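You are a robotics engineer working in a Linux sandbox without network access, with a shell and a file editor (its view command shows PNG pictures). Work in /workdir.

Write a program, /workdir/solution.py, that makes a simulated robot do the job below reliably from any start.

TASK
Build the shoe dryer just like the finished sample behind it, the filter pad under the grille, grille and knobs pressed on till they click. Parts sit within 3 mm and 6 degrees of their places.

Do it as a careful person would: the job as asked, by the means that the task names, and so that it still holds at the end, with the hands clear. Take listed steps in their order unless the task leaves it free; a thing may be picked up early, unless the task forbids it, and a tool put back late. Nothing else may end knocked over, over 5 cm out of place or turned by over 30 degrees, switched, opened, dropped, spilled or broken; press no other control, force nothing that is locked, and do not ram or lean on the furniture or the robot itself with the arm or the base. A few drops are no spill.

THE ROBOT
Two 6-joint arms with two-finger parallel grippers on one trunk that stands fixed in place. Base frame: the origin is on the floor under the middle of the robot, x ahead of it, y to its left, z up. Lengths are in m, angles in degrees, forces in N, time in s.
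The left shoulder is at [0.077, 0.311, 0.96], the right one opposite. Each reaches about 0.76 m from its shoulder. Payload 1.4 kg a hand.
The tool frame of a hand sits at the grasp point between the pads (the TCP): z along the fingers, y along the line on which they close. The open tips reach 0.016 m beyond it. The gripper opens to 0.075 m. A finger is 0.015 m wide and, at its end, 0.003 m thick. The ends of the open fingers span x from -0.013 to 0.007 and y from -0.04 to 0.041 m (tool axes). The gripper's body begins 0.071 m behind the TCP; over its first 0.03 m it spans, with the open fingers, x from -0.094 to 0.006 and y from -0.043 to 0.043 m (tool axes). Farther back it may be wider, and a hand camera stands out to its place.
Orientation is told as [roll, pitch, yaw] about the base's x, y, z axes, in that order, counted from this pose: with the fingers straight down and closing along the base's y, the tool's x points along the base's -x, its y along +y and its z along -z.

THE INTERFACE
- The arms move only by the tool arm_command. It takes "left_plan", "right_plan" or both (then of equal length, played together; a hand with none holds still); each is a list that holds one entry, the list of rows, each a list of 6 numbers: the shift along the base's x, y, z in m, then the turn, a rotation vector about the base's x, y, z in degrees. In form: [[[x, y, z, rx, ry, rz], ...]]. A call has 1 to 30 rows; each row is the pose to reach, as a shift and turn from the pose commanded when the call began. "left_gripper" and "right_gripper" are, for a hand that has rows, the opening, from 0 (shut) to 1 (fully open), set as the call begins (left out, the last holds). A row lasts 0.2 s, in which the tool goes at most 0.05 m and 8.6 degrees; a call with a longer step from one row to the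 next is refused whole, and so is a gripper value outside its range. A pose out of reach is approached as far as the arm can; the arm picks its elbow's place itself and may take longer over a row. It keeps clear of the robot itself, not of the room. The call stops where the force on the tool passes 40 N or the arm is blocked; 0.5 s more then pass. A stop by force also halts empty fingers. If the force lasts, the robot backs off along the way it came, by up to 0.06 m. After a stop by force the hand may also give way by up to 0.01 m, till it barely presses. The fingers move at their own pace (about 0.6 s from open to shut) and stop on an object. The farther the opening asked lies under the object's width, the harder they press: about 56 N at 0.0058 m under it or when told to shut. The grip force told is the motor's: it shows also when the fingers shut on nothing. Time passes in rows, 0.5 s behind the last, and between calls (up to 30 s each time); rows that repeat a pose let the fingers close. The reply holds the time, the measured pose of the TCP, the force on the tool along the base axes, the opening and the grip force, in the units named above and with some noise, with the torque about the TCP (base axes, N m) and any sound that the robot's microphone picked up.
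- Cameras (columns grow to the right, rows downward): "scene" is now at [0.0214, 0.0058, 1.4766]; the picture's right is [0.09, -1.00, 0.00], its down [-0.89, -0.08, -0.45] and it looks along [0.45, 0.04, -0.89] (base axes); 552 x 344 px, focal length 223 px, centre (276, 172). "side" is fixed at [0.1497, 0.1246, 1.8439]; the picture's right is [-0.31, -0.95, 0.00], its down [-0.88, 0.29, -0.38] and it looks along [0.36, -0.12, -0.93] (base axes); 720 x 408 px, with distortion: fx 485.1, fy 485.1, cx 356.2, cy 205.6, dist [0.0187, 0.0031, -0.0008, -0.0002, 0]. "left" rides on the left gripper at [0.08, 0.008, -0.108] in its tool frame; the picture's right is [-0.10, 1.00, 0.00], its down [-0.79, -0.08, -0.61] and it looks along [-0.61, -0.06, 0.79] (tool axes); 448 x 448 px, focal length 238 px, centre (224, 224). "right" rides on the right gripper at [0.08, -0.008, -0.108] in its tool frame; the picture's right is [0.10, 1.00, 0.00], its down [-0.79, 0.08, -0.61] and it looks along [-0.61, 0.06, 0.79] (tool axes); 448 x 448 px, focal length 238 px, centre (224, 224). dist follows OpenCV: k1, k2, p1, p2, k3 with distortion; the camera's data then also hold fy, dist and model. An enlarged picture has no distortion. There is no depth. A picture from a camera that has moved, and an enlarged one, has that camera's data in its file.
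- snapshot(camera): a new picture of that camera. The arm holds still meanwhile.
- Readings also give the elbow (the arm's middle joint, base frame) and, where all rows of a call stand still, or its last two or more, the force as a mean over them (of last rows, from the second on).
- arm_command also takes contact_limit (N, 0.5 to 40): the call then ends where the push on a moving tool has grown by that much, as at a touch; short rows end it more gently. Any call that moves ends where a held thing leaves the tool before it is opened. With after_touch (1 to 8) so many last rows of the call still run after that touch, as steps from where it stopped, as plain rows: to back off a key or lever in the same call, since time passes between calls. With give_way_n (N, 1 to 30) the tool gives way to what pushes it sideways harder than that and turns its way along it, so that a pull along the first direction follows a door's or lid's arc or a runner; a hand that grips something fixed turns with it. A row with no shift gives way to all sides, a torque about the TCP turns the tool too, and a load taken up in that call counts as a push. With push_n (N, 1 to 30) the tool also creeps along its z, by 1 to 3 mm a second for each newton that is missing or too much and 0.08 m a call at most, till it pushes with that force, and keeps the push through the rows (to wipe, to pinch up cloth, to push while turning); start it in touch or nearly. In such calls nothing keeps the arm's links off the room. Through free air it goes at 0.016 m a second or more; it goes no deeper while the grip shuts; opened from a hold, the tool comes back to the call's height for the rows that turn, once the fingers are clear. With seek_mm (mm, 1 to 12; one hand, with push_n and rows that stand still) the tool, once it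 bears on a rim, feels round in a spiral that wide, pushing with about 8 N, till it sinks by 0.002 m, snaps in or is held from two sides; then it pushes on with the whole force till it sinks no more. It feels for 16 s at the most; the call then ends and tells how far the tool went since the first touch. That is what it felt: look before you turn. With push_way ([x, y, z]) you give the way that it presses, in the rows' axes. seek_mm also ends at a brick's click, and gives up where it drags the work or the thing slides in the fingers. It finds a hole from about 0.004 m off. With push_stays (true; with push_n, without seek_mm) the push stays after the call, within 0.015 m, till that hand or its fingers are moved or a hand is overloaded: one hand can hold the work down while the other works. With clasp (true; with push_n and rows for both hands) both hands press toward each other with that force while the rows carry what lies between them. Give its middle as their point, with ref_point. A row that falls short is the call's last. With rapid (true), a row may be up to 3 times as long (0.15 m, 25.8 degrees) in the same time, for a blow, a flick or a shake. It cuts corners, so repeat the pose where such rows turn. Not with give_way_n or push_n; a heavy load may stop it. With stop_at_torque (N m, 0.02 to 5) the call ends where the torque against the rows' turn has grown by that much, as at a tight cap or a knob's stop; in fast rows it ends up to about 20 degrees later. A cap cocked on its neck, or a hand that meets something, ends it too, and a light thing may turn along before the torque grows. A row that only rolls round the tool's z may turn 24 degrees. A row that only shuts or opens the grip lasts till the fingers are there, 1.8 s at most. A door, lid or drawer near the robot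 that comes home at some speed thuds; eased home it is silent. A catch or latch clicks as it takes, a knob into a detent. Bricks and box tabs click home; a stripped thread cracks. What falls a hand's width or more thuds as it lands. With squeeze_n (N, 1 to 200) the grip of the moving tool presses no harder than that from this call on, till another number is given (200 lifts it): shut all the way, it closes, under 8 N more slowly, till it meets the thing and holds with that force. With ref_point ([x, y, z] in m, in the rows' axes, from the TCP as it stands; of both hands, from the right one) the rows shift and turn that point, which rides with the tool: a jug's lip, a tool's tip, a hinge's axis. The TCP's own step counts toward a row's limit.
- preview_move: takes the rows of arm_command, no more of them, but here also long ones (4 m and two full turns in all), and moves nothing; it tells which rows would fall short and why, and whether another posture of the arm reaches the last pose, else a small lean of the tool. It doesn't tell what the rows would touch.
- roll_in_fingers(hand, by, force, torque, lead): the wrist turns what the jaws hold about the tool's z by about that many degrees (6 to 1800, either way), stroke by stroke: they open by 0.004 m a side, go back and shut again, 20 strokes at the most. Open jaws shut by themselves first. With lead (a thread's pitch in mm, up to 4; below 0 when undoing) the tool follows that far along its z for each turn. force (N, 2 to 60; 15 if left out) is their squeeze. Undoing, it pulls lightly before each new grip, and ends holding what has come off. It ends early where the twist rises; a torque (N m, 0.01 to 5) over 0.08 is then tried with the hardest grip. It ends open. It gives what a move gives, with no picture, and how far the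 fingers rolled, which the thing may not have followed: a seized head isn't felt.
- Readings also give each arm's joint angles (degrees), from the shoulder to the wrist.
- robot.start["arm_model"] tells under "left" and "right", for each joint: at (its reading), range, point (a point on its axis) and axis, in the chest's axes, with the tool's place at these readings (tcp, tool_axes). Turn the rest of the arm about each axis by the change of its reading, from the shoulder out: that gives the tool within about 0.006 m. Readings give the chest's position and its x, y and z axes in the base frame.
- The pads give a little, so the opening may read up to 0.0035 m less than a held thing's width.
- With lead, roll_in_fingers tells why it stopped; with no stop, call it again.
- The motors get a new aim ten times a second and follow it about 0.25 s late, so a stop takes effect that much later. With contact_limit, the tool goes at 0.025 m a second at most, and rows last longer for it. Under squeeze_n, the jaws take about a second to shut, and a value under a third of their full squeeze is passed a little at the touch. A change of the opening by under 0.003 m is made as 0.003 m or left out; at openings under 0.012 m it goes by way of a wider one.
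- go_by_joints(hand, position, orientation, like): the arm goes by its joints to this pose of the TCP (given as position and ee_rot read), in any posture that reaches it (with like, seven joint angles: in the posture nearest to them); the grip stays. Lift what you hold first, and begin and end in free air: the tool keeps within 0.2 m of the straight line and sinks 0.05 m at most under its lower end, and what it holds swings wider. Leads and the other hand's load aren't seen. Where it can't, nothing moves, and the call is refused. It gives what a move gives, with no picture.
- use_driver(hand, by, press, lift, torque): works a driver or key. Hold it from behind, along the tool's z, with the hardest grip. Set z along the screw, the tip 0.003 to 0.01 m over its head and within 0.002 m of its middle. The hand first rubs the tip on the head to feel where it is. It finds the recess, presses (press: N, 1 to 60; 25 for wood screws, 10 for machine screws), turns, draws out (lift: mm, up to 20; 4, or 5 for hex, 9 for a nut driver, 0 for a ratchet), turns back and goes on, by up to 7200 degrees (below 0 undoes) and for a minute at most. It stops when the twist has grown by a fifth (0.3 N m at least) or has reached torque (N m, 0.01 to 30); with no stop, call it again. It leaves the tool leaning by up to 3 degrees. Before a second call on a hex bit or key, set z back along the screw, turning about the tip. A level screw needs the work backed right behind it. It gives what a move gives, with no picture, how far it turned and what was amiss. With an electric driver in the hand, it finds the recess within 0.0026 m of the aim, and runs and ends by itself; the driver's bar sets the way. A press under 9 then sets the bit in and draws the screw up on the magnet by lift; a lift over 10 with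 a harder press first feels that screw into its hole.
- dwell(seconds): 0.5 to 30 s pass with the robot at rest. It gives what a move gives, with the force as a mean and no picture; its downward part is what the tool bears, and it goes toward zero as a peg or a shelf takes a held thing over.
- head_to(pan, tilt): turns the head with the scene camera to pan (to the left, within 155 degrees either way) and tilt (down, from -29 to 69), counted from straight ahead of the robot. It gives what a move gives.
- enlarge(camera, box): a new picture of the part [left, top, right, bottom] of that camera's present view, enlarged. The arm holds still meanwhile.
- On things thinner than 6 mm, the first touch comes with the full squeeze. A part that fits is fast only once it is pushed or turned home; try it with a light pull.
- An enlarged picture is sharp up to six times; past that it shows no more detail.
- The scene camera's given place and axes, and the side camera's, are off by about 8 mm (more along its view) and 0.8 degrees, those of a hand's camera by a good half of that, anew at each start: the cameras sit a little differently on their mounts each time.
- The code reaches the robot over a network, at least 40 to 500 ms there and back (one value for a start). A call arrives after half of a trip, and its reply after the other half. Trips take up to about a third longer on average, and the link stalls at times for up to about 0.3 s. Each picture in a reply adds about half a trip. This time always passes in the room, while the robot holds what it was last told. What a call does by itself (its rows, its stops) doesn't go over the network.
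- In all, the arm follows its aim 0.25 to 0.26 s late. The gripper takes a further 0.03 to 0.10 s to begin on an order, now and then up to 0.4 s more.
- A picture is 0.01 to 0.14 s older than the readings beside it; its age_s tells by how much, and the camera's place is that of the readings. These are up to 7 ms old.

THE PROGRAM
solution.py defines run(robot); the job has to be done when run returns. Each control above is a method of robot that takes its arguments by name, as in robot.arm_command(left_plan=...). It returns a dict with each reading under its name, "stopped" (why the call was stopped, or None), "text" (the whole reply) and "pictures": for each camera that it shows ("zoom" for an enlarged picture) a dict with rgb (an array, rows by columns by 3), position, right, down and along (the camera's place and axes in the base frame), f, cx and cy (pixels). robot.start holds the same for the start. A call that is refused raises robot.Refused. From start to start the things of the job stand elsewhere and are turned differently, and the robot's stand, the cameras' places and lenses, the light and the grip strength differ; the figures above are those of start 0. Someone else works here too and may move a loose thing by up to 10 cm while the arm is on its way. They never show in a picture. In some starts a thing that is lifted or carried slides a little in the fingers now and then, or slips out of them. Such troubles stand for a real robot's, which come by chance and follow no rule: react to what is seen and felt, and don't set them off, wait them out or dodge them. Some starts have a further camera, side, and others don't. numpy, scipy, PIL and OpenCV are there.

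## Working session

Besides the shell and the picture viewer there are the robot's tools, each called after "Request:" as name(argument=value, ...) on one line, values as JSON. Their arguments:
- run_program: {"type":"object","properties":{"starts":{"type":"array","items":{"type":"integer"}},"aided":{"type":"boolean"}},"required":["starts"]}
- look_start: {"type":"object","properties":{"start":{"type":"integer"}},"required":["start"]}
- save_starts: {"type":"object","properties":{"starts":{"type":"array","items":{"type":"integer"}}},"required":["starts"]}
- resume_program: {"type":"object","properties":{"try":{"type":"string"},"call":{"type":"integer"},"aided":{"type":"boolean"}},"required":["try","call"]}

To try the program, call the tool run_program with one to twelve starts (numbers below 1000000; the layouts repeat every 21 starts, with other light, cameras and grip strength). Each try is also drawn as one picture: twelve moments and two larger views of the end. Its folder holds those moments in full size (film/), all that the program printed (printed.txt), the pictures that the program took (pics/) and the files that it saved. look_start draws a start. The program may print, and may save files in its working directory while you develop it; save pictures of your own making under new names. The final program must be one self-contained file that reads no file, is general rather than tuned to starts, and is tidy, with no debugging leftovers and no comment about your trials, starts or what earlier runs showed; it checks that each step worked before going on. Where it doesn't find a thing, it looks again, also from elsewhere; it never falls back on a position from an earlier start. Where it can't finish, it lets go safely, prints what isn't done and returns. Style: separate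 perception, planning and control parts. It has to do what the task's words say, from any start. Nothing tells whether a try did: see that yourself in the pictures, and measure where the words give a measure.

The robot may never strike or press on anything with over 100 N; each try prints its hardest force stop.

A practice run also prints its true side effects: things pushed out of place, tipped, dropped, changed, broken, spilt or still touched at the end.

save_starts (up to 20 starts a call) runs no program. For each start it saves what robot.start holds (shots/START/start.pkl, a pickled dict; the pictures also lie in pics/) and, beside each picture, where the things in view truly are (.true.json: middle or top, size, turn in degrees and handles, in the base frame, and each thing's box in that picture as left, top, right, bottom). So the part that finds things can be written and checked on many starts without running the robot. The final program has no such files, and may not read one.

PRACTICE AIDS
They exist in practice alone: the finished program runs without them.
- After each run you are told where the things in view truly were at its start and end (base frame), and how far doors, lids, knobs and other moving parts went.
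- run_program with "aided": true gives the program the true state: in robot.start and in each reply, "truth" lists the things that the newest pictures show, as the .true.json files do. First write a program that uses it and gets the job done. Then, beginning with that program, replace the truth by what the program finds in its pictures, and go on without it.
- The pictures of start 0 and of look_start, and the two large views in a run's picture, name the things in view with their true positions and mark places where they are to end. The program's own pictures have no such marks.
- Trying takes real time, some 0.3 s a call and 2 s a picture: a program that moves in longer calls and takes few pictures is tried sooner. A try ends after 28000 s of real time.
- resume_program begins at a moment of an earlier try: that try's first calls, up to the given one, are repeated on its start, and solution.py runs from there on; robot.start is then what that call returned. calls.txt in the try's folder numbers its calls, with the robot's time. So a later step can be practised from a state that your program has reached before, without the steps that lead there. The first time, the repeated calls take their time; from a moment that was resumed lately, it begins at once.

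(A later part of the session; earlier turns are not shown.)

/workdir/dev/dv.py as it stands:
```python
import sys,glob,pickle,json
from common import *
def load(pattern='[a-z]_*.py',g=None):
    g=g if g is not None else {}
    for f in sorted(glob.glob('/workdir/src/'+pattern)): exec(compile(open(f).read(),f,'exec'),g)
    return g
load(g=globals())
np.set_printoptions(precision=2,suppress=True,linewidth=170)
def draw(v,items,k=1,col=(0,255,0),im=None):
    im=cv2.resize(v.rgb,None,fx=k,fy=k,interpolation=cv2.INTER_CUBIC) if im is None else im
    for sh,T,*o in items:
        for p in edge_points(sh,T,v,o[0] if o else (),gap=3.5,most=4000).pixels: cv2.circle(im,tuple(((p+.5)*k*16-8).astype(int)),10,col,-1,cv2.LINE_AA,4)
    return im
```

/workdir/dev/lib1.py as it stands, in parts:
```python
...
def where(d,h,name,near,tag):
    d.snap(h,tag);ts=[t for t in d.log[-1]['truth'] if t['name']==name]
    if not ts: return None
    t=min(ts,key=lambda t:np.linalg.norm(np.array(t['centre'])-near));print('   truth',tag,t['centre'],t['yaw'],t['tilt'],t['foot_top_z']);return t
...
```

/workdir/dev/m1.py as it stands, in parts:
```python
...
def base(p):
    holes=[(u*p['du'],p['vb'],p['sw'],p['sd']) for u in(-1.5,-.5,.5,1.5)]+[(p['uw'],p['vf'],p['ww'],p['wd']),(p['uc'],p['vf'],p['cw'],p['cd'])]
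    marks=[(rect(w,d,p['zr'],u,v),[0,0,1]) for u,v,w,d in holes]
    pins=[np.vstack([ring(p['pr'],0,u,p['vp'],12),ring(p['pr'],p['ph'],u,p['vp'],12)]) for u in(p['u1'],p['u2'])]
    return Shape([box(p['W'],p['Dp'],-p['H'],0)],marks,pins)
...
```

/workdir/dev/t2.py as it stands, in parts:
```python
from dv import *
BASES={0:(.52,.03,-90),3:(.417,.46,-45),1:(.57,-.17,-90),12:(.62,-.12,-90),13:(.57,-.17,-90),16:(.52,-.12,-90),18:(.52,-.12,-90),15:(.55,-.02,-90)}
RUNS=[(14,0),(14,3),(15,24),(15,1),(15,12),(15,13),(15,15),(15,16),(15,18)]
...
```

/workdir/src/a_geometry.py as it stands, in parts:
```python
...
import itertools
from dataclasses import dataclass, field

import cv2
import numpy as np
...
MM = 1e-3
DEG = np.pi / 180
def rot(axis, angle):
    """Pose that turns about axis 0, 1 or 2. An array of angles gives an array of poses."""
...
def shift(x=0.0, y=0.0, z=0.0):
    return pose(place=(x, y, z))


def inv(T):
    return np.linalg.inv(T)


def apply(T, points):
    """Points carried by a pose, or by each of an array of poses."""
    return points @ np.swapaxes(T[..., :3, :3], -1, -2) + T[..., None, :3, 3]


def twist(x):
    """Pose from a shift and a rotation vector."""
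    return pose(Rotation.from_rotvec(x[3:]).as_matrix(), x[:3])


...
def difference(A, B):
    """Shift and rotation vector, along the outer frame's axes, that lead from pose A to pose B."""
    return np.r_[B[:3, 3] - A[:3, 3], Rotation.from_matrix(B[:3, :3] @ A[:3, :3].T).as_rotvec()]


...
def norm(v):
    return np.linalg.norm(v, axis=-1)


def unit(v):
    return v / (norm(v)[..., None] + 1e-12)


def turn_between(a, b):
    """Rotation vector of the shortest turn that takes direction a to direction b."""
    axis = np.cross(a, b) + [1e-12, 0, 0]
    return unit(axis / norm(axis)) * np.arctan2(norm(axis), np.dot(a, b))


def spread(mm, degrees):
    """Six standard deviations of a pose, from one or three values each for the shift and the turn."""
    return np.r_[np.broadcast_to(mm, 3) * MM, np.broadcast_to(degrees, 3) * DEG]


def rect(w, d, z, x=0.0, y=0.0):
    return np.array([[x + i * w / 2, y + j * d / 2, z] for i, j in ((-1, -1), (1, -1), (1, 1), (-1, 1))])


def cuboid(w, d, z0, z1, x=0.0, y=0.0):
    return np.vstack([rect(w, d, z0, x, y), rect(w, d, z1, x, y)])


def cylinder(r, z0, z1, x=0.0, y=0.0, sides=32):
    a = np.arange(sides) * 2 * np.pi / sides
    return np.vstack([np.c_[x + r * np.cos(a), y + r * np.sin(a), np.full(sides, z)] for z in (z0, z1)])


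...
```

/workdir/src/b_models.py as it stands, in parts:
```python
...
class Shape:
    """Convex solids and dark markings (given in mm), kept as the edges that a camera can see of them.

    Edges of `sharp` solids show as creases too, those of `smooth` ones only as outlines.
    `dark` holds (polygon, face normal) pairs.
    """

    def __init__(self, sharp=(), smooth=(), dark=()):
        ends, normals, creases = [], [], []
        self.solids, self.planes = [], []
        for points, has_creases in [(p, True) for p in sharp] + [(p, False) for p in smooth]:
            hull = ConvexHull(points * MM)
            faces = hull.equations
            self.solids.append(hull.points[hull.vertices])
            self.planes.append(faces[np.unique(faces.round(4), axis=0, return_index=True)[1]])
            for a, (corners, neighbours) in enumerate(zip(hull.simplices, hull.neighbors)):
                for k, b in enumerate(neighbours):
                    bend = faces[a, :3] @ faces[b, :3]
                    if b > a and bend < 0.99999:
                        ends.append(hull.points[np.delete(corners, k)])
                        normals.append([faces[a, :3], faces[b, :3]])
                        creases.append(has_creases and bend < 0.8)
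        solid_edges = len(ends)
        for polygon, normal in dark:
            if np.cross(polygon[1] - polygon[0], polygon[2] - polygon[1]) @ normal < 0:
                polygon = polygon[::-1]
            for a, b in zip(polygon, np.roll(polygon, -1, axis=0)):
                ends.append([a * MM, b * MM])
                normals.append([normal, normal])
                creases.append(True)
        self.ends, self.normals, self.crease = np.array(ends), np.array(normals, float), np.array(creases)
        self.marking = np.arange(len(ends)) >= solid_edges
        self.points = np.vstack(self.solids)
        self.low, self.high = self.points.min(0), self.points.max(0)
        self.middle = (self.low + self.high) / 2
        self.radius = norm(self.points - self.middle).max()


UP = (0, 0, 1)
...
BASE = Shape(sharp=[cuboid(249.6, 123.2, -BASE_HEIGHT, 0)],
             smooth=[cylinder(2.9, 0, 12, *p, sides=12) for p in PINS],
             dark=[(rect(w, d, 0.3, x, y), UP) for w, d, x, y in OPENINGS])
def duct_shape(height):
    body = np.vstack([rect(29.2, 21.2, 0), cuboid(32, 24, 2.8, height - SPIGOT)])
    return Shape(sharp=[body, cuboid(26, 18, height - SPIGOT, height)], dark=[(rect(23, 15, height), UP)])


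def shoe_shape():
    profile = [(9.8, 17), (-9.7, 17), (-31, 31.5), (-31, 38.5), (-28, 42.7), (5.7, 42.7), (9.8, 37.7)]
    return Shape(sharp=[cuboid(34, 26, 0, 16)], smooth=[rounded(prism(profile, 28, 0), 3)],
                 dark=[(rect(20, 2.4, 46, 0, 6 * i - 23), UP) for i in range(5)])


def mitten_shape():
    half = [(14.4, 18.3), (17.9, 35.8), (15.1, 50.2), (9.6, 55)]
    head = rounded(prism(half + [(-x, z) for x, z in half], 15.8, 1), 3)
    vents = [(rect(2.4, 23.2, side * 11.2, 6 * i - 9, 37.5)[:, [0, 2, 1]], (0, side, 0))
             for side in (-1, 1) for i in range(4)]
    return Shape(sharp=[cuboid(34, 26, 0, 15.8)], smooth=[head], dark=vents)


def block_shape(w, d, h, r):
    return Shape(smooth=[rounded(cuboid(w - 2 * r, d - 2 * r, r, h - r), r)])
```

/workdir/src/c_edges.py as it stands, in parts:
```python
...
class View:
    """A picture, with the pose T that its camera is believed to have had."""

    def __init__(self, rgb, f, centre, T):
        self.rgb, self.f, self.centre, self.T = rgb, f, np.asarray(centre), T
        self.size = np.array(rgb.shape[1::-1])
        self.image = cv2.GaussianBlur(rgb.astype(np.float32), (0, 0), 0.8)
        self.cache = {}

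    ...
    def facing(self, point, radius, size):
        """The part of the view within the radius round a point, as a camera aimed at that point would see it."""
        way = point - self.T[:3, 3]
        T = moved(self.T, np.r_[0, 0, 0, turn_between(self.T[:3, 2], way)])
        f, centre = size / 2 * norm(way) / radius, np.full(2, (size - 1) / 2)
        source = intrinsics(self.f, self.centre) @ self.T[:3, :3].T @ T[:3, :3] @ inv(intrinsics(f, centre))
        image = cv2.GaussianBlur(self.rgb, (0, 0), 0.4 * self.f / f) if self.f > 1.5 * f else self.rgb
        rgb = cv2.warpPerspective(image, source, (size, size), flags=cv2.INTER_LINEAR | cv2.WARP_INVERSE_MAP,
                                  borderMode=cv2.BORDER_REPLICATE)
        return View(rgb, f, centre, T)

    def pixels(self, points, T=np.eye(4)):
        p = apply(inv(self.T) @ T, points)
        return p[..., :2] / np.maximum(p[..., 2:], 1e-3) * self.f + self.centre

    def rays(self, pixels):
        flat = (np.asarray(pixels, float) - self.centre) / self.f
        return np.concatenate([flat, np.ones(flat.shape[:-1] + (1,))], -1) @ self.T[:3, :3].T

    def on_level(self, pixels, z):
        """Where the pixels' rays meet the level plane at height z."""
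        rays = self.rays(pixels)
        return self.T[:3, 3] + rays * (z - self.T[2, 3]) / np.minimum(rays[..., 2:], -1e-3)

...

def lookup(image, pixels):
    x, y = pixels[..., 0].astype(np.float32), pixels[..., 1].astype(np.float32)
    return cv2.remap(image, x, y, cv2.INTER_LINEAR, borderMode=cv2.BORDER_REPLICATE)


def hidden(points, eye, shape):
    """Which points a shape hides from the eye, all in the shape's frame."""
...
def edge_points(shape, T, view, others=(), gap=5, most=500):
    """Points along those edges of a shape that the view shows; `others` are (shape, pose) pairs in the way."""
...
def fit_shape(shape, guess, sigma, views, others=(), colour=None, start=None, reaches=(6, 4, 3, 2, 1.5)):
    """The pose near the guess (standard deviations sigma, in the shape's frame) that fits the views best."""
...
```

```bash
cd /workdir; sed -i 's/15:(.55,-.02,-90)/15:(.52,-.02,-90)/' dev/t2.py
cat >> src/b_models.py <<'E'
def grille_shape():
    return Shape(sharp=[cuboid(72, 44, 0, 12)], lines=[(rect(58.2, 30, 12), UP)])


@dataclass(eq=False)
class Kind:
    """A kind of part. Its frame lies in the middle of its foot, z upward."""
    name: str
    shape: Shape
    colour: str
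    grips: list            # (pinch point in mm, closing direction as degrees from x, width in mm)
    turns: int = 2         # it looks the same after a full turn divided by this
    flips: bool = False    # it looks the same upside down
    entry: float = 0       # mm that it slides in or on before it is seated
    squeeze: float = 200
    clicks: bool = False

    @cached_property
    def twins(self):
        """Poses in its own frame in which it looks the same."""
        flip = shift(z=self.shape.high[2]) @ rot(0, np.pi)
        turns = rot(2, np.arange(self.turns) * 2 * np.pi / self.turns)
        return np.concatenate([turns, turns @ flip]) if self.flips else turns

    @cached_property
    def rests(self):
        """The ways in which it can lie on a level top with its middle over the origin, upright first."""
        shape, ups = self.shape, [np.array(UP, float)]
        hull = ConvexHull(shape.points)
        centre = np.mean([solid.mean(0) for solid in shape.solids], axis=0)
        depth = -(hull.equations @ np.r_[centre, 1])
        for k in np.argsort(depth):
            up = -hull.equations[k, :3]
            lowest_nearby = depth[hull.equations[:, :3] @ up < -0.97].min() > depth[k] - 1e-6
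            under = (hull.equations @ np.r_[centre - depth[k] * up, 1]).max() < 1e-5
            if under and lowest_nearby and (self.twins[:, :3, :3] @ up @ np.array(ups).T).max() < 0.93:
                ups.append(up)
        turned = [twist(np.r_[0, 0, 0, turn_between(up, UP)]) for up in ups]
        return [shift(*-(T[:2, :3] @ shape.middle), -apply(T, shape.points)[:, 2].min()) @ T for T in turned]


def across(point, *widths):
    return [(point, angle, width) for angle, width in zip((0, 90), widths)]


def knob(name, colour):
    grips = [((0, 0, 12), angle, 27.6) for angle in range(0, 180, 30)]
    return Kind(name, Shape(sharp=[cylinder(13.8, 0, 18)]), colour, grips, turns=12, entry=11, clicks=True)


LONG_DUCT = Kind("long duct", duct_shape(134), "grey", across((0, 0, 100), 32, 24) + across((0, 0, 76), 32, 24), entry=20)
SHORT_DUCT = Kind("short duct", duct_shape(94), "grey", across((0, 0, 60), 32, 24), entry=20)
SHOE = Kind("shoe nozzle", shoe_shape(), "orange", [((0, -3, 27), 0, 34), ((0, -10.5, 31), 90, 47)], turns=1, entry=14)
MITTEN = Kind("mitten nozzle", mitten_shape(), "teal", across((0, 0, 32), 42, 22), entry=14)
PAD = Kind("filter pad", block_shape(60, 32, 18, 2.2), "yellow", across((0, 0, 16.5), 60, 32), flips=True, entry=20,
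           squeeze=8)
CEDAR = Kind("cedar block", block_shape(16, 28, 45, 1.6), "brown", across((0, 0, 33), 16, 28), flips=True, entry=20)
GRILLE = Kind("filter grille", grille_shape(), "grey", across((0, 0, 11), 72, 44), entry=2, clicks=True)
HEAT_KNOB, TIMER_KNOB = knob("heat knob", "red"), knob("timer knob", "blue")
DRYER_BASE = Kind("dryer base", BASE, "white", [], turns=1)

# Boxes of hue (degrees), saturation and value, in pictures that are balanced on the white base.
COLOURS = {
    "orange": [((16, 34), (0.62, 1), (0.25, 1))],
    "teal": [((172, 202), (0.35, 1), (0.04, 1))],
    "yellow": [((44, 68), (0.4, 1), (0.2, 1))],
    "brown": [((6, 23), (0.42, 1), (0.05, 0.9))],
    "red": [((-20, 7), (0.45, 1), (0.08, 1))],
    "blue": [((207, 245), (0.4, 1), (0.1, 1))],
    "grey": [((-180, 180), (0, 0.17), (0, 0.6)), ((190, 290), (0, 0.45), (0, 0.72))],
    "white": [((-180, 180), (0, 0.17), (0.45, 1))],
}


E
python - <<'E'
s=open('/workdir/src/b_models.py').read()
s=s.replace('''    `dark` holds (polygon, face normal) pairs.
    """

    def __init__(self, sharp=(), smooth=(), dark=()):''','''    `lines` and `dark` hold (polygon, face normal) pairs.
    """

    def __init__(self, sharp=(), smooth=(), lines=(), dark=()):''')
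s=s.replace('''        solid_edges = len(ends)
        for polygon, normal in dark:''','''        plain_edges = len(ends) + sum(len(polygon) for polygon, _ in lines)
        for polygon, normal in [*lines, *dark]:''').replace(">= solid_edges",">= plain_edges")
open('/workdir/src/b_models.py','w').write(s)
s=open('/workdir/src/a_geometry.py').read()
s=s.replace("from dataclasses import dataclass, field\n","from dataclasses import dataclass, field\nfrom functools import cached_property\n")
open('/workdir/src/a_geometry.py','w').write(s)
s=open('/workdir/src/c_edges.py').read()
s=s.replace('''    def __init__(self, rgb, f, centre, T):
        self.rgb, self.f, self.centre, self.T = rgb, f, np.asarray(centre), T
''','''    def __init__(self, rgb, f, centre, T, shown=None):
        self.rgb, self.f, self.centre, self.T = rgb, f, np.asarray(centre), T
        self.shown = np.ones(rgb.shape[:2], np.uint8) if shown is None else shown
''')
old=s[s.index("        rgb = cv2.warpPerspective"):s.index("    def pixels(")]
s=s.replace(old,'''        flags = cv2.INTER_LINEAR | cv2.WARP_INVERSE_MAP
        rgb = cv2.warpPerspective(image, source, (size, size), flags=flags, borderMode=cv2.BORDER_REPLICATE)
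        return View(rgb, f, centre, T, cv2.warpPerspective(self.shown, source, (size, size), flags=flags))

''')
s=s.replace('''def lookup(image''','''def likeness(view, colour):
    """For each pixel, from 0 to 1, how well it matches a colour."""
    if colour not in view.cache:
        hue, saturation, value = cv2.split(cv2.cvtColor(view.image / 255, cv2.COLOR_RGB2HSV))
        saturation *= value / (value + 0.02)
        match = 0
        for (h0, h1), (s0, s1), (v0, v1) in COLOURS[colour]:
            beyond = [(abs((hue - (h0 + h1) / 2 + 180) % 360 - 180) - (h1 - h0) / 2) / 6 - (h1 - h0 == 360),
                      (s0 - saturation) / 0.14 - (s0 == 0), (saturation - s1) / 0.14 - (s1 == 1),
                      (v0 - value) / 0.1 - (v0 == 0), (value - v1) / 0.14 - (v1 == 1)]
            match = np.maximum(match, np.clip(0.5 - np.maximum.reduce(beyond), 0, 1))
        view.cache[colour] = match.astype(np.float32)
    return view.cache[colour]


def silhouette(view, things):
    """Mask of the pixels that (shape, pose) pairs cover."""
    mask = np.zeros(view.rgb.shape[:2], np.uint8)
    for shape, T in things:
        for solid in shape.solids:
            if apply(inv(view.T) @ T, solid)[:, 2].min() > 0.005:
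                corners = np.clip(view.pixels(solid, T), -2e4, 2e4)
                cv2.fillConvexPoly(mask, cv2.convexHull((corners * 16).astype(np.int32)), 1, shift=4)
    return mask


def grown(mask, by):
    disc = cv2.getStructuringElement(cv2.MORPH_ELLIPSE, (2 * abs(by) + 1,) * 2)
    return (cv2.dilate if by > 0 else cv2.erode)(mask, disc)


def lookup(image''')
open('/workdir/src/c_edges.py','w').write(s)
E
cat > src/d_finding.py <<'E'
# ======================================================================================================
# Perception: finding things
# ======================================================================================================


def middle_of(shape, T):
    return T[:3, :3] @ shape.middle + T[:3, 3]


def edge_layers(view):
    """Eight maps of how clear an edge of each direction is, smeared so that a near miss still counts."""
    dx, dy = cv2.Sobel(view.image, -1, 1, 0) / 8, cv2.Sobel(view.image, -1, 0, 1) / 8
    xx, xy, yy = (dx * dx).sum(2), (dx * dy).sum(2), (dy * dy).sum(2)
    size = np.sqrt(xx + yy) * 14 / np.sqrt(norm(view.image) + 60)
    clear, angle = size / (size + 10), 0.5 * np.arctan2(2 * xy, xx - yy)
    layers = [grown(clear * np.cos(angle - k * np.pi / 8) ** 8, 1) for k in range(8)]
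    return [np.where(view.shown, cv2.GaussianBlur(layer, (0, 0), 0.9), 0.25) for layer in layers]


def scan(kind, poses, view, reach, others=(), level=True, best=3):
    """Slides each pose by up to `reach` across the view and returns the likeliest results.

    With `level` the poses keep their height, else their distance from the camera.
    """
    shape, middle = kind.shape, middle_of(kind.shape, poses[0])
    distance = norm(middle - view.T[:3, 3])
    pixel = np.clip(shape.radius / 32, 0.7 * MM, 2 * MM)
    radius = shape.radius * distance / max(distance - shape.radius, distance / 2) + 6 * pixel
    window = view.facing(middle, radius + reach, int(2 * (radius + reach) / pixel))
    span = int(reach / pixel) + 1
    colour = np.where(window.shown, likeness(window, kind.colour), 0.4)
    layers = np.pad(np.array(edge_layers(window) + [colour], np.float32), ((0, 0), (span, span), (span, span)), "edge")
    slid = np.lib.stride_tricks.sliding_window_view(layers, (2 * span + 1,) * 2, axis=(1, 2))

    def mean(layer, pixels):
        x, y = np.clip(pixels.round().astype(int), 0, window.size - 1).T
        return slid[layer, y, x].mean(0) if len(x) else 0

    results = []
    for T in poses:
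        seen = edge_points(shape, T, window, others, gap=4, most=150)
        if len(seen.points) < 8:
            continue
        rim, outward = seen.pixels[seen.outline], seen.normals[seen.outline]
        direction = np.round(np.arctan2(seen.normals[:, 1], seen.normals[:, 0]) * 8 / np.pi).astype(int) % 8
        score = mean(direction, seen.pixels) + 0.5 * mean(8, rim - 3 * outward) - 0.35 * mean(8, rim + 3 * outward)
        y, x = np.unravel_index(score.argmax(), score.shape)
        here = middle_of(shape, T)
        pixels = window.pixels(here[None]) + [x - span, y - span]
        there = window.on_level(pixels, here[2]) if level else view.T[:3, 3] + unit(window.rays(pixels)) * norm(here - view.T[:3, 3])
        results.append((score.max(), shift(*there[0] - here) @ T))
    return [T for _, T in sorted(results, key=lambda result: -result[0])[:best]]


def colour_agreement(kind, T, view, others=()):
    """From 0 to 1: the part's colour should fill its silhouette and end at its outline."""
    shape = kind.shape
    window = view.facing(middle_of(shape, T), 1.25 * shape.radius + 5 * MM, 128)
    own, known = silhouette(window, [(shape, T)]), grown(silhouette(window, others), 1)
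    away = norm(middle_of(shape, T) - view.T[:3, 3])
    nearer = [(s, X) for s, X in others if hidden(apply(inv(X) @ T, shape.points), (inv(X) @ view.T)[:3, 3], s).any()]
    inside = (grown(own, -2) & window.shown & ~grown(silhouette(window, nearer), 1)) > 0
    around = (grown(own, 6) & ~grown(own, 2) & window.shown & ~known) > 0
    colour = likeness(window, kind.colour)
    if inside.sum() < 0.25 * grown(own, -2).sum() or not inside.any():
        return 0.0
    return float(colour[inside].mean() * (1 - (colour[around].mean() if around.any() else 0)))


@dataclass
class Finding:
    kind: Kind
    T: np.ndarray
    score: float = 0.0
    fit: Fit = None


def own_axes(T, sigma):
    """Covariance in the frame T of errors whose standard deviations are given along the outer frame's axes."""
    turn = np.kron(np.eye(2), T[:3, :3])
    return turn.T @ np.diag(sigma ** 2) @ turn


def locate(kind, poses, view, reach, sigma, others=(), level=True, best=3):
    """The pose that the view bears out best, starting from rough poses; sigma is along the world's axes."""
    found = Finding(kind, poses[0])
    for T in scan(kind, poses, view, reach, others, level, best):
        pixels_per_mm = view.f * MM / norm(middle_of(kind.shape, T) - view.T[:3, 3])
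        reaches = [r for r in (14, 9, 6) if r < 4 * pixels_per_mm] + [4, 3, 2, 1.5]
        fit = fit_shape(kind.shape, T, own_axes(T, sigma), [view], others, kind.colour, reaches=reaches)
        score = (fit.quality + colour_agreement(kind, fit.T, view, others)) / 2
        if score > found.score:
            found = Finding(kind, fit.T, score, fit)
    return found


def resting_poses(kind, rest, pixel, level, view):
    """A part lying in one way on a level top, seen at a pixel, in all its directions."""
    height = level + middle_of(kind.shape, rest)[2]
    x, y, _ = view.on_level([pixel], height)[0]
    same = np.sum((rest @ kind.twins @ inv(rest))[:, 2, 2] > 0.99)
    return shift(x, y, level) @ rot(2, np.arange(0, 360 / same - 1, 15) * DEG) @ rest


def seeds(view, colour, free, scale, most):
    """The middles of the patches of a colour within the mask `free`, which the caller may shrink meanwhile."""
    taken = np.zeros_like(free)
    for _ in range(most):
        density = cv2.blur(likeness(view, colour) * (free & ~taken), (scale, scale))
        _, peak, _, pixel = cv2.minMaxLoc(cv2.blur(density, (scale, scale)))
        if peak < 0.3:
            return
        cv2.circle(taken, pixel, int(1.3 * scale), 1, -1)
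        yield pixel


ON_A_TOP = spread([6, 6, 1], [0.5, 0.5, 10])


def find_parts(view, wanted, region, levels, known):
    """Finds parts of the wanted kinds in a masked region of a view. `known` holds (shape, pose) pairs."""
    found, free = [], region & ~grown(silhouette(view, [thing for thing in known if thing[0] is not BASE]), 2)
    scale = int(14 * MM * view.f / norm(view.on_level([view.size / 2], levels[0])[0] - view.T[:3, 3]))
    for colour in COLOURS:
        kinds = [kind for kind in dict.fromkeys(wanted) if kind.colour == colour]
        needed, good = sum(kind in kinds for kind in wanted), 0
        for pixel in seeds(view, colour, free, scale, 3 * needed + 4 if kinds else 0):
            others = known + [(f.kind.shape, f.T) for f in found]
            best = Finding(None, None)
            for level, fallen in itertools.product(levels, (False, True)):
                for kind in kinds if best.score < 0.85 else ():
                    for rest in kind.rests[1:] if fallen else kind.rests[:1]:
                        poses = resting_poses(kind, rest, pixel, level, view)
                        finding = locate(kind, poses, view, kind.shape.radius * 0.8 + 5 * MM, ON_A_TOP, others, best=2)
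                        best = max(best, finding, key=lambda f: f.score)
            if best.score > 0.6:
                found.append(best)
                free &= ~grown(silhouette(view, [(best.kind.shape, best.T)]), 2)
                good += best.score > 0.8
            if good >= needed:
                break
    return found


E
cat > dev/t4.py <<'E'
from t2 import *
import time
KINDS={k.name:k for k in (LONG_DUCT,SHORT_DUCT,SHOE,MITTEN,PAD,CEDAR,GRILLE,HEAT_KNOB,TIMER_KNOB)}
if __name__=='__main__':
  for k in KINDS.values(): print(k.name,[inv(r)[:3,2].round(2).tolist() for r in k.rests])
  for s,rgb,f,c,T,B,items in pickle.load(open('survey.pkl','rb')):
    v=View(rgb,f,c,T);t0=time.time()
    top=v.image[grown(silhouette(v,[(Shape([cuboid(240,110,-1,0)]),B)]),-2)>0];w=np.median(top,0);v=View(np.clip(rgb*(w.mean()/w),0,255).astype(np.uint8),f,c,T)
    region=silhouette(v,[(Shape([cuboid(1200,480,-51,-50,0,-10)]),B)])&~silhouette(v,[(BASE,B)])
    F=find_parts(v,[KINDS[i[0]] for i in items],region,[.74],[(BASE,B)])
    print(s,round(time.time()-t0,1),len(F))
    for x in F:
        e=min((norm(middle_of(x.kind.shape,x.T)-middle_of(x.kind.shape,P))*1000,min(norm(difference(x.T@t,P)[3:]) for t in x.kind.twins)/DEG) for n,P,q in items if n==x.kind.name)
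        if x.score<.85 or e[0]>3 or (e[1]>4 and x.kind.turns<3): print('    ',x.kind.name,round(x.score,2),round(x.fit.quality,2),np.round(e,1),x.T[:3,3],round(x.T[2,2],2))
E
cd dev; python t2.py >/dev/null; python t4.py
```

```text
long duct [[0.0, 0.0, 1.0], [0.0, 1.0, 0.0], [1.0, 0.0, 0.0], [0.0, 0.0, -1.0]]
short duct [[0.0, 0.0, 1.0], [0.0, 1.0, 0.0], [1.0, 0.0, 0.0], [0.0, 0.0, -1.0]]
shoe nozzle [[0.0, 0.0, 1.0], [-1.0, 0.0, 0.0], [1.0, 0.0, 0.0], [0.0, 0.82, 0.57], [0.0, -1.0, -0.01], [0.0, 0.0, -1.0], [0.0, 0.82, -0.57]]
mitten nozzle [[0.0, 0.0, 1.0], [0.0, 1.0, -0.05], [-0.99, 0.0, 0.11], [0.0, 0.0, -1.0]]
filter pad [[0.0, 0.0, 1.0], [0.0, 1.0, 0.0], [1.0, 0.0, 0.0]]
cedar block [[0.0, 0.0, 1.0], [-1.0, 0.0, 0.0], [0.0, 1.0, 0.0]]
filter grille [[0.0, 0.0, 1.0], [0.0, 0.0, -1.0], [0.0, -1.0, 0.0], [-1.0, 0.0, 0.0]]
heat knob [[0.0, 0.0, 1.0], [0.0, 0.0, -1.0], [0.88, -0.47, 0.0]]
timer knob [[0.0, 0.0, 1.0], [0.0, 0.0, -1.0], [0.88, -0.47, 0.0]]
0 2.1 13
     shoe nozzle 0.81 0.94 [0.  0.4] [ 0.54 -0.19  0.74] 1.0
     short duct 0.83 0.82 [0.1 2.5] [ 0.56 -0.36  0.74] 1.0
3 11.5 8
     mitten nozzle 0.77 0.75 [0.2 2.9] [0.65 0.24 0.74] 1.0
     short duct 0.83 0.86 [108.1  41.4] [0.37 0.67 0.74] 1.0
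     long duct 0.82 0.82 [0.  0.1] [0.35 0.63 0.74] 1.0
24 12.1 9
     mitten nozzle 0.61 0.41 [  2.4 180. ] [0.66 0.24 0.8 ] -1.0
     heat knob 0.61 0.5 [ 8.6 90.3] [0.14 0.66 0.75] -0.0
     timer knob 0.8 0.89 [0.1 7. ] [0.56 0.05 0.74] 1.0
     long duct 0.84 0.85 [0.7 0.2] [0.35 0.63 0.74] 1.0
1 5.2 15
     shoe nozzle 0.81 0.82 [  7.1 124.6] [0.61 0.01 0.79] -0.57
     shoe nozzle 0.78 0.81 [  1.1 177.5] [ 0.41 -0.15  0.74] 1.0
     mitten nozzle 0.6 0.51 [0.7 4.1] [ 0.51 -0.52  0.74] 1.0
     filter pad 0.74 0.74 [0.6 2.9] [ 0.5  -0.35  0.74] 1.0
     cedar block 0.78 0.89 [0.1 2. ] [ 0.44 -0.2   0.74] 1.0
     cedar block 0.67 0.74 [271.7  79.1] [0.61 0.01 0.74] 1.0
     cedar block 0.71 0.83 [370.5   1.1] [ 0.8  -0.31  0.74] 1.0
     timer knob 0.79 0.83 [  0.1 180. ] [ 0.43 -0.33  0.76] -1.0
     short duct 0.83 0.83 [0.1 0.3] [0.52 0.08 0.74] 1.0
     short duct 0.79 0.8 [0.1 1.7] [ 0.57 -0.4   0.74] 1.0
     filter grille 0.8 0.77 [0.2 0.5] [ 0.42 -0.03  0.74] 1.0
12 2.4 13
     mitten nozzle 0.81 0.65 [0.1 2. ] [ 0.51 -0.54  0.74] 1.0
     long duct 0.81 0.63 [  3.3 180. ] [ 0.69 -0.33  0.87] -1.0
     filter grille 0.82 0.87 [  0.1 180. ] [0.6  0.09 0.75] -1.0
13 1.7 13
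     mitten nozzle 0.71 0.56 [0.4 0.5] [ 0.45 -0.18  0.74] 1.0
     filter pad 0.77 0.74 [0.  0.4] [ 0.45 -0.33  0.74] 1.0
15 2.3 13
     shoe nozzle 0.78 0.84 [0.  2.1] [ 0.49 -0.34  0.74] 1.0
     mitten nozzle 0.71 0.51 [0.1 1.1] [0.52 0.15 0.74] 1.0
     mitten nozzle 0.82 0.78 [0.4 1.6] [ 0.57 -0.39  0.74] 1.0
     filter pad 0.82 0.74 [ 7.3 90. ] [ 0.38 -0.03  0.76] -0.0
     cedar block 0.82 0.95 [0.3 0.9] [ 0.46 -0.23  0.74] 1.0
     timer knob 0.83 0.9 [  0.1 180. ] [ 0.38 -0.33  0.76] -1.0
16 3.0 13
     shoe nozzle 0.81 0.89 [0.1 0.2] [ 0.33 -0.27  0.74] 1.0
     mitten nozzle 0.73 0.63 [0.1 0.6] [ 0.54 -0.44  0.74] 1.0
     timer knob 0.76 0.98 [  0.3 180. ] [ 0.41 -0.47  0.76] -1.0
     short duct 0.85 0.74 [0.1 1.5] [ 0.35 -0.11  0.74] 1.0
     filter grille 0.84 0.93 [0.5 1. ] [0.38 0.03 0.74] 1.0
18 2.1 13
     shoe nozzle 0.84 0.87 [0.  0.9] [0.55 0.17 0.74] 1.0
     cedar block 0.87 0.88 [0.2 6.9] [ 0.5  -0.56  0.74] 1.0
     filter grille 0.81 0.87 [0.1 0.1] [0.35 0.02 0.74] 1.0
```

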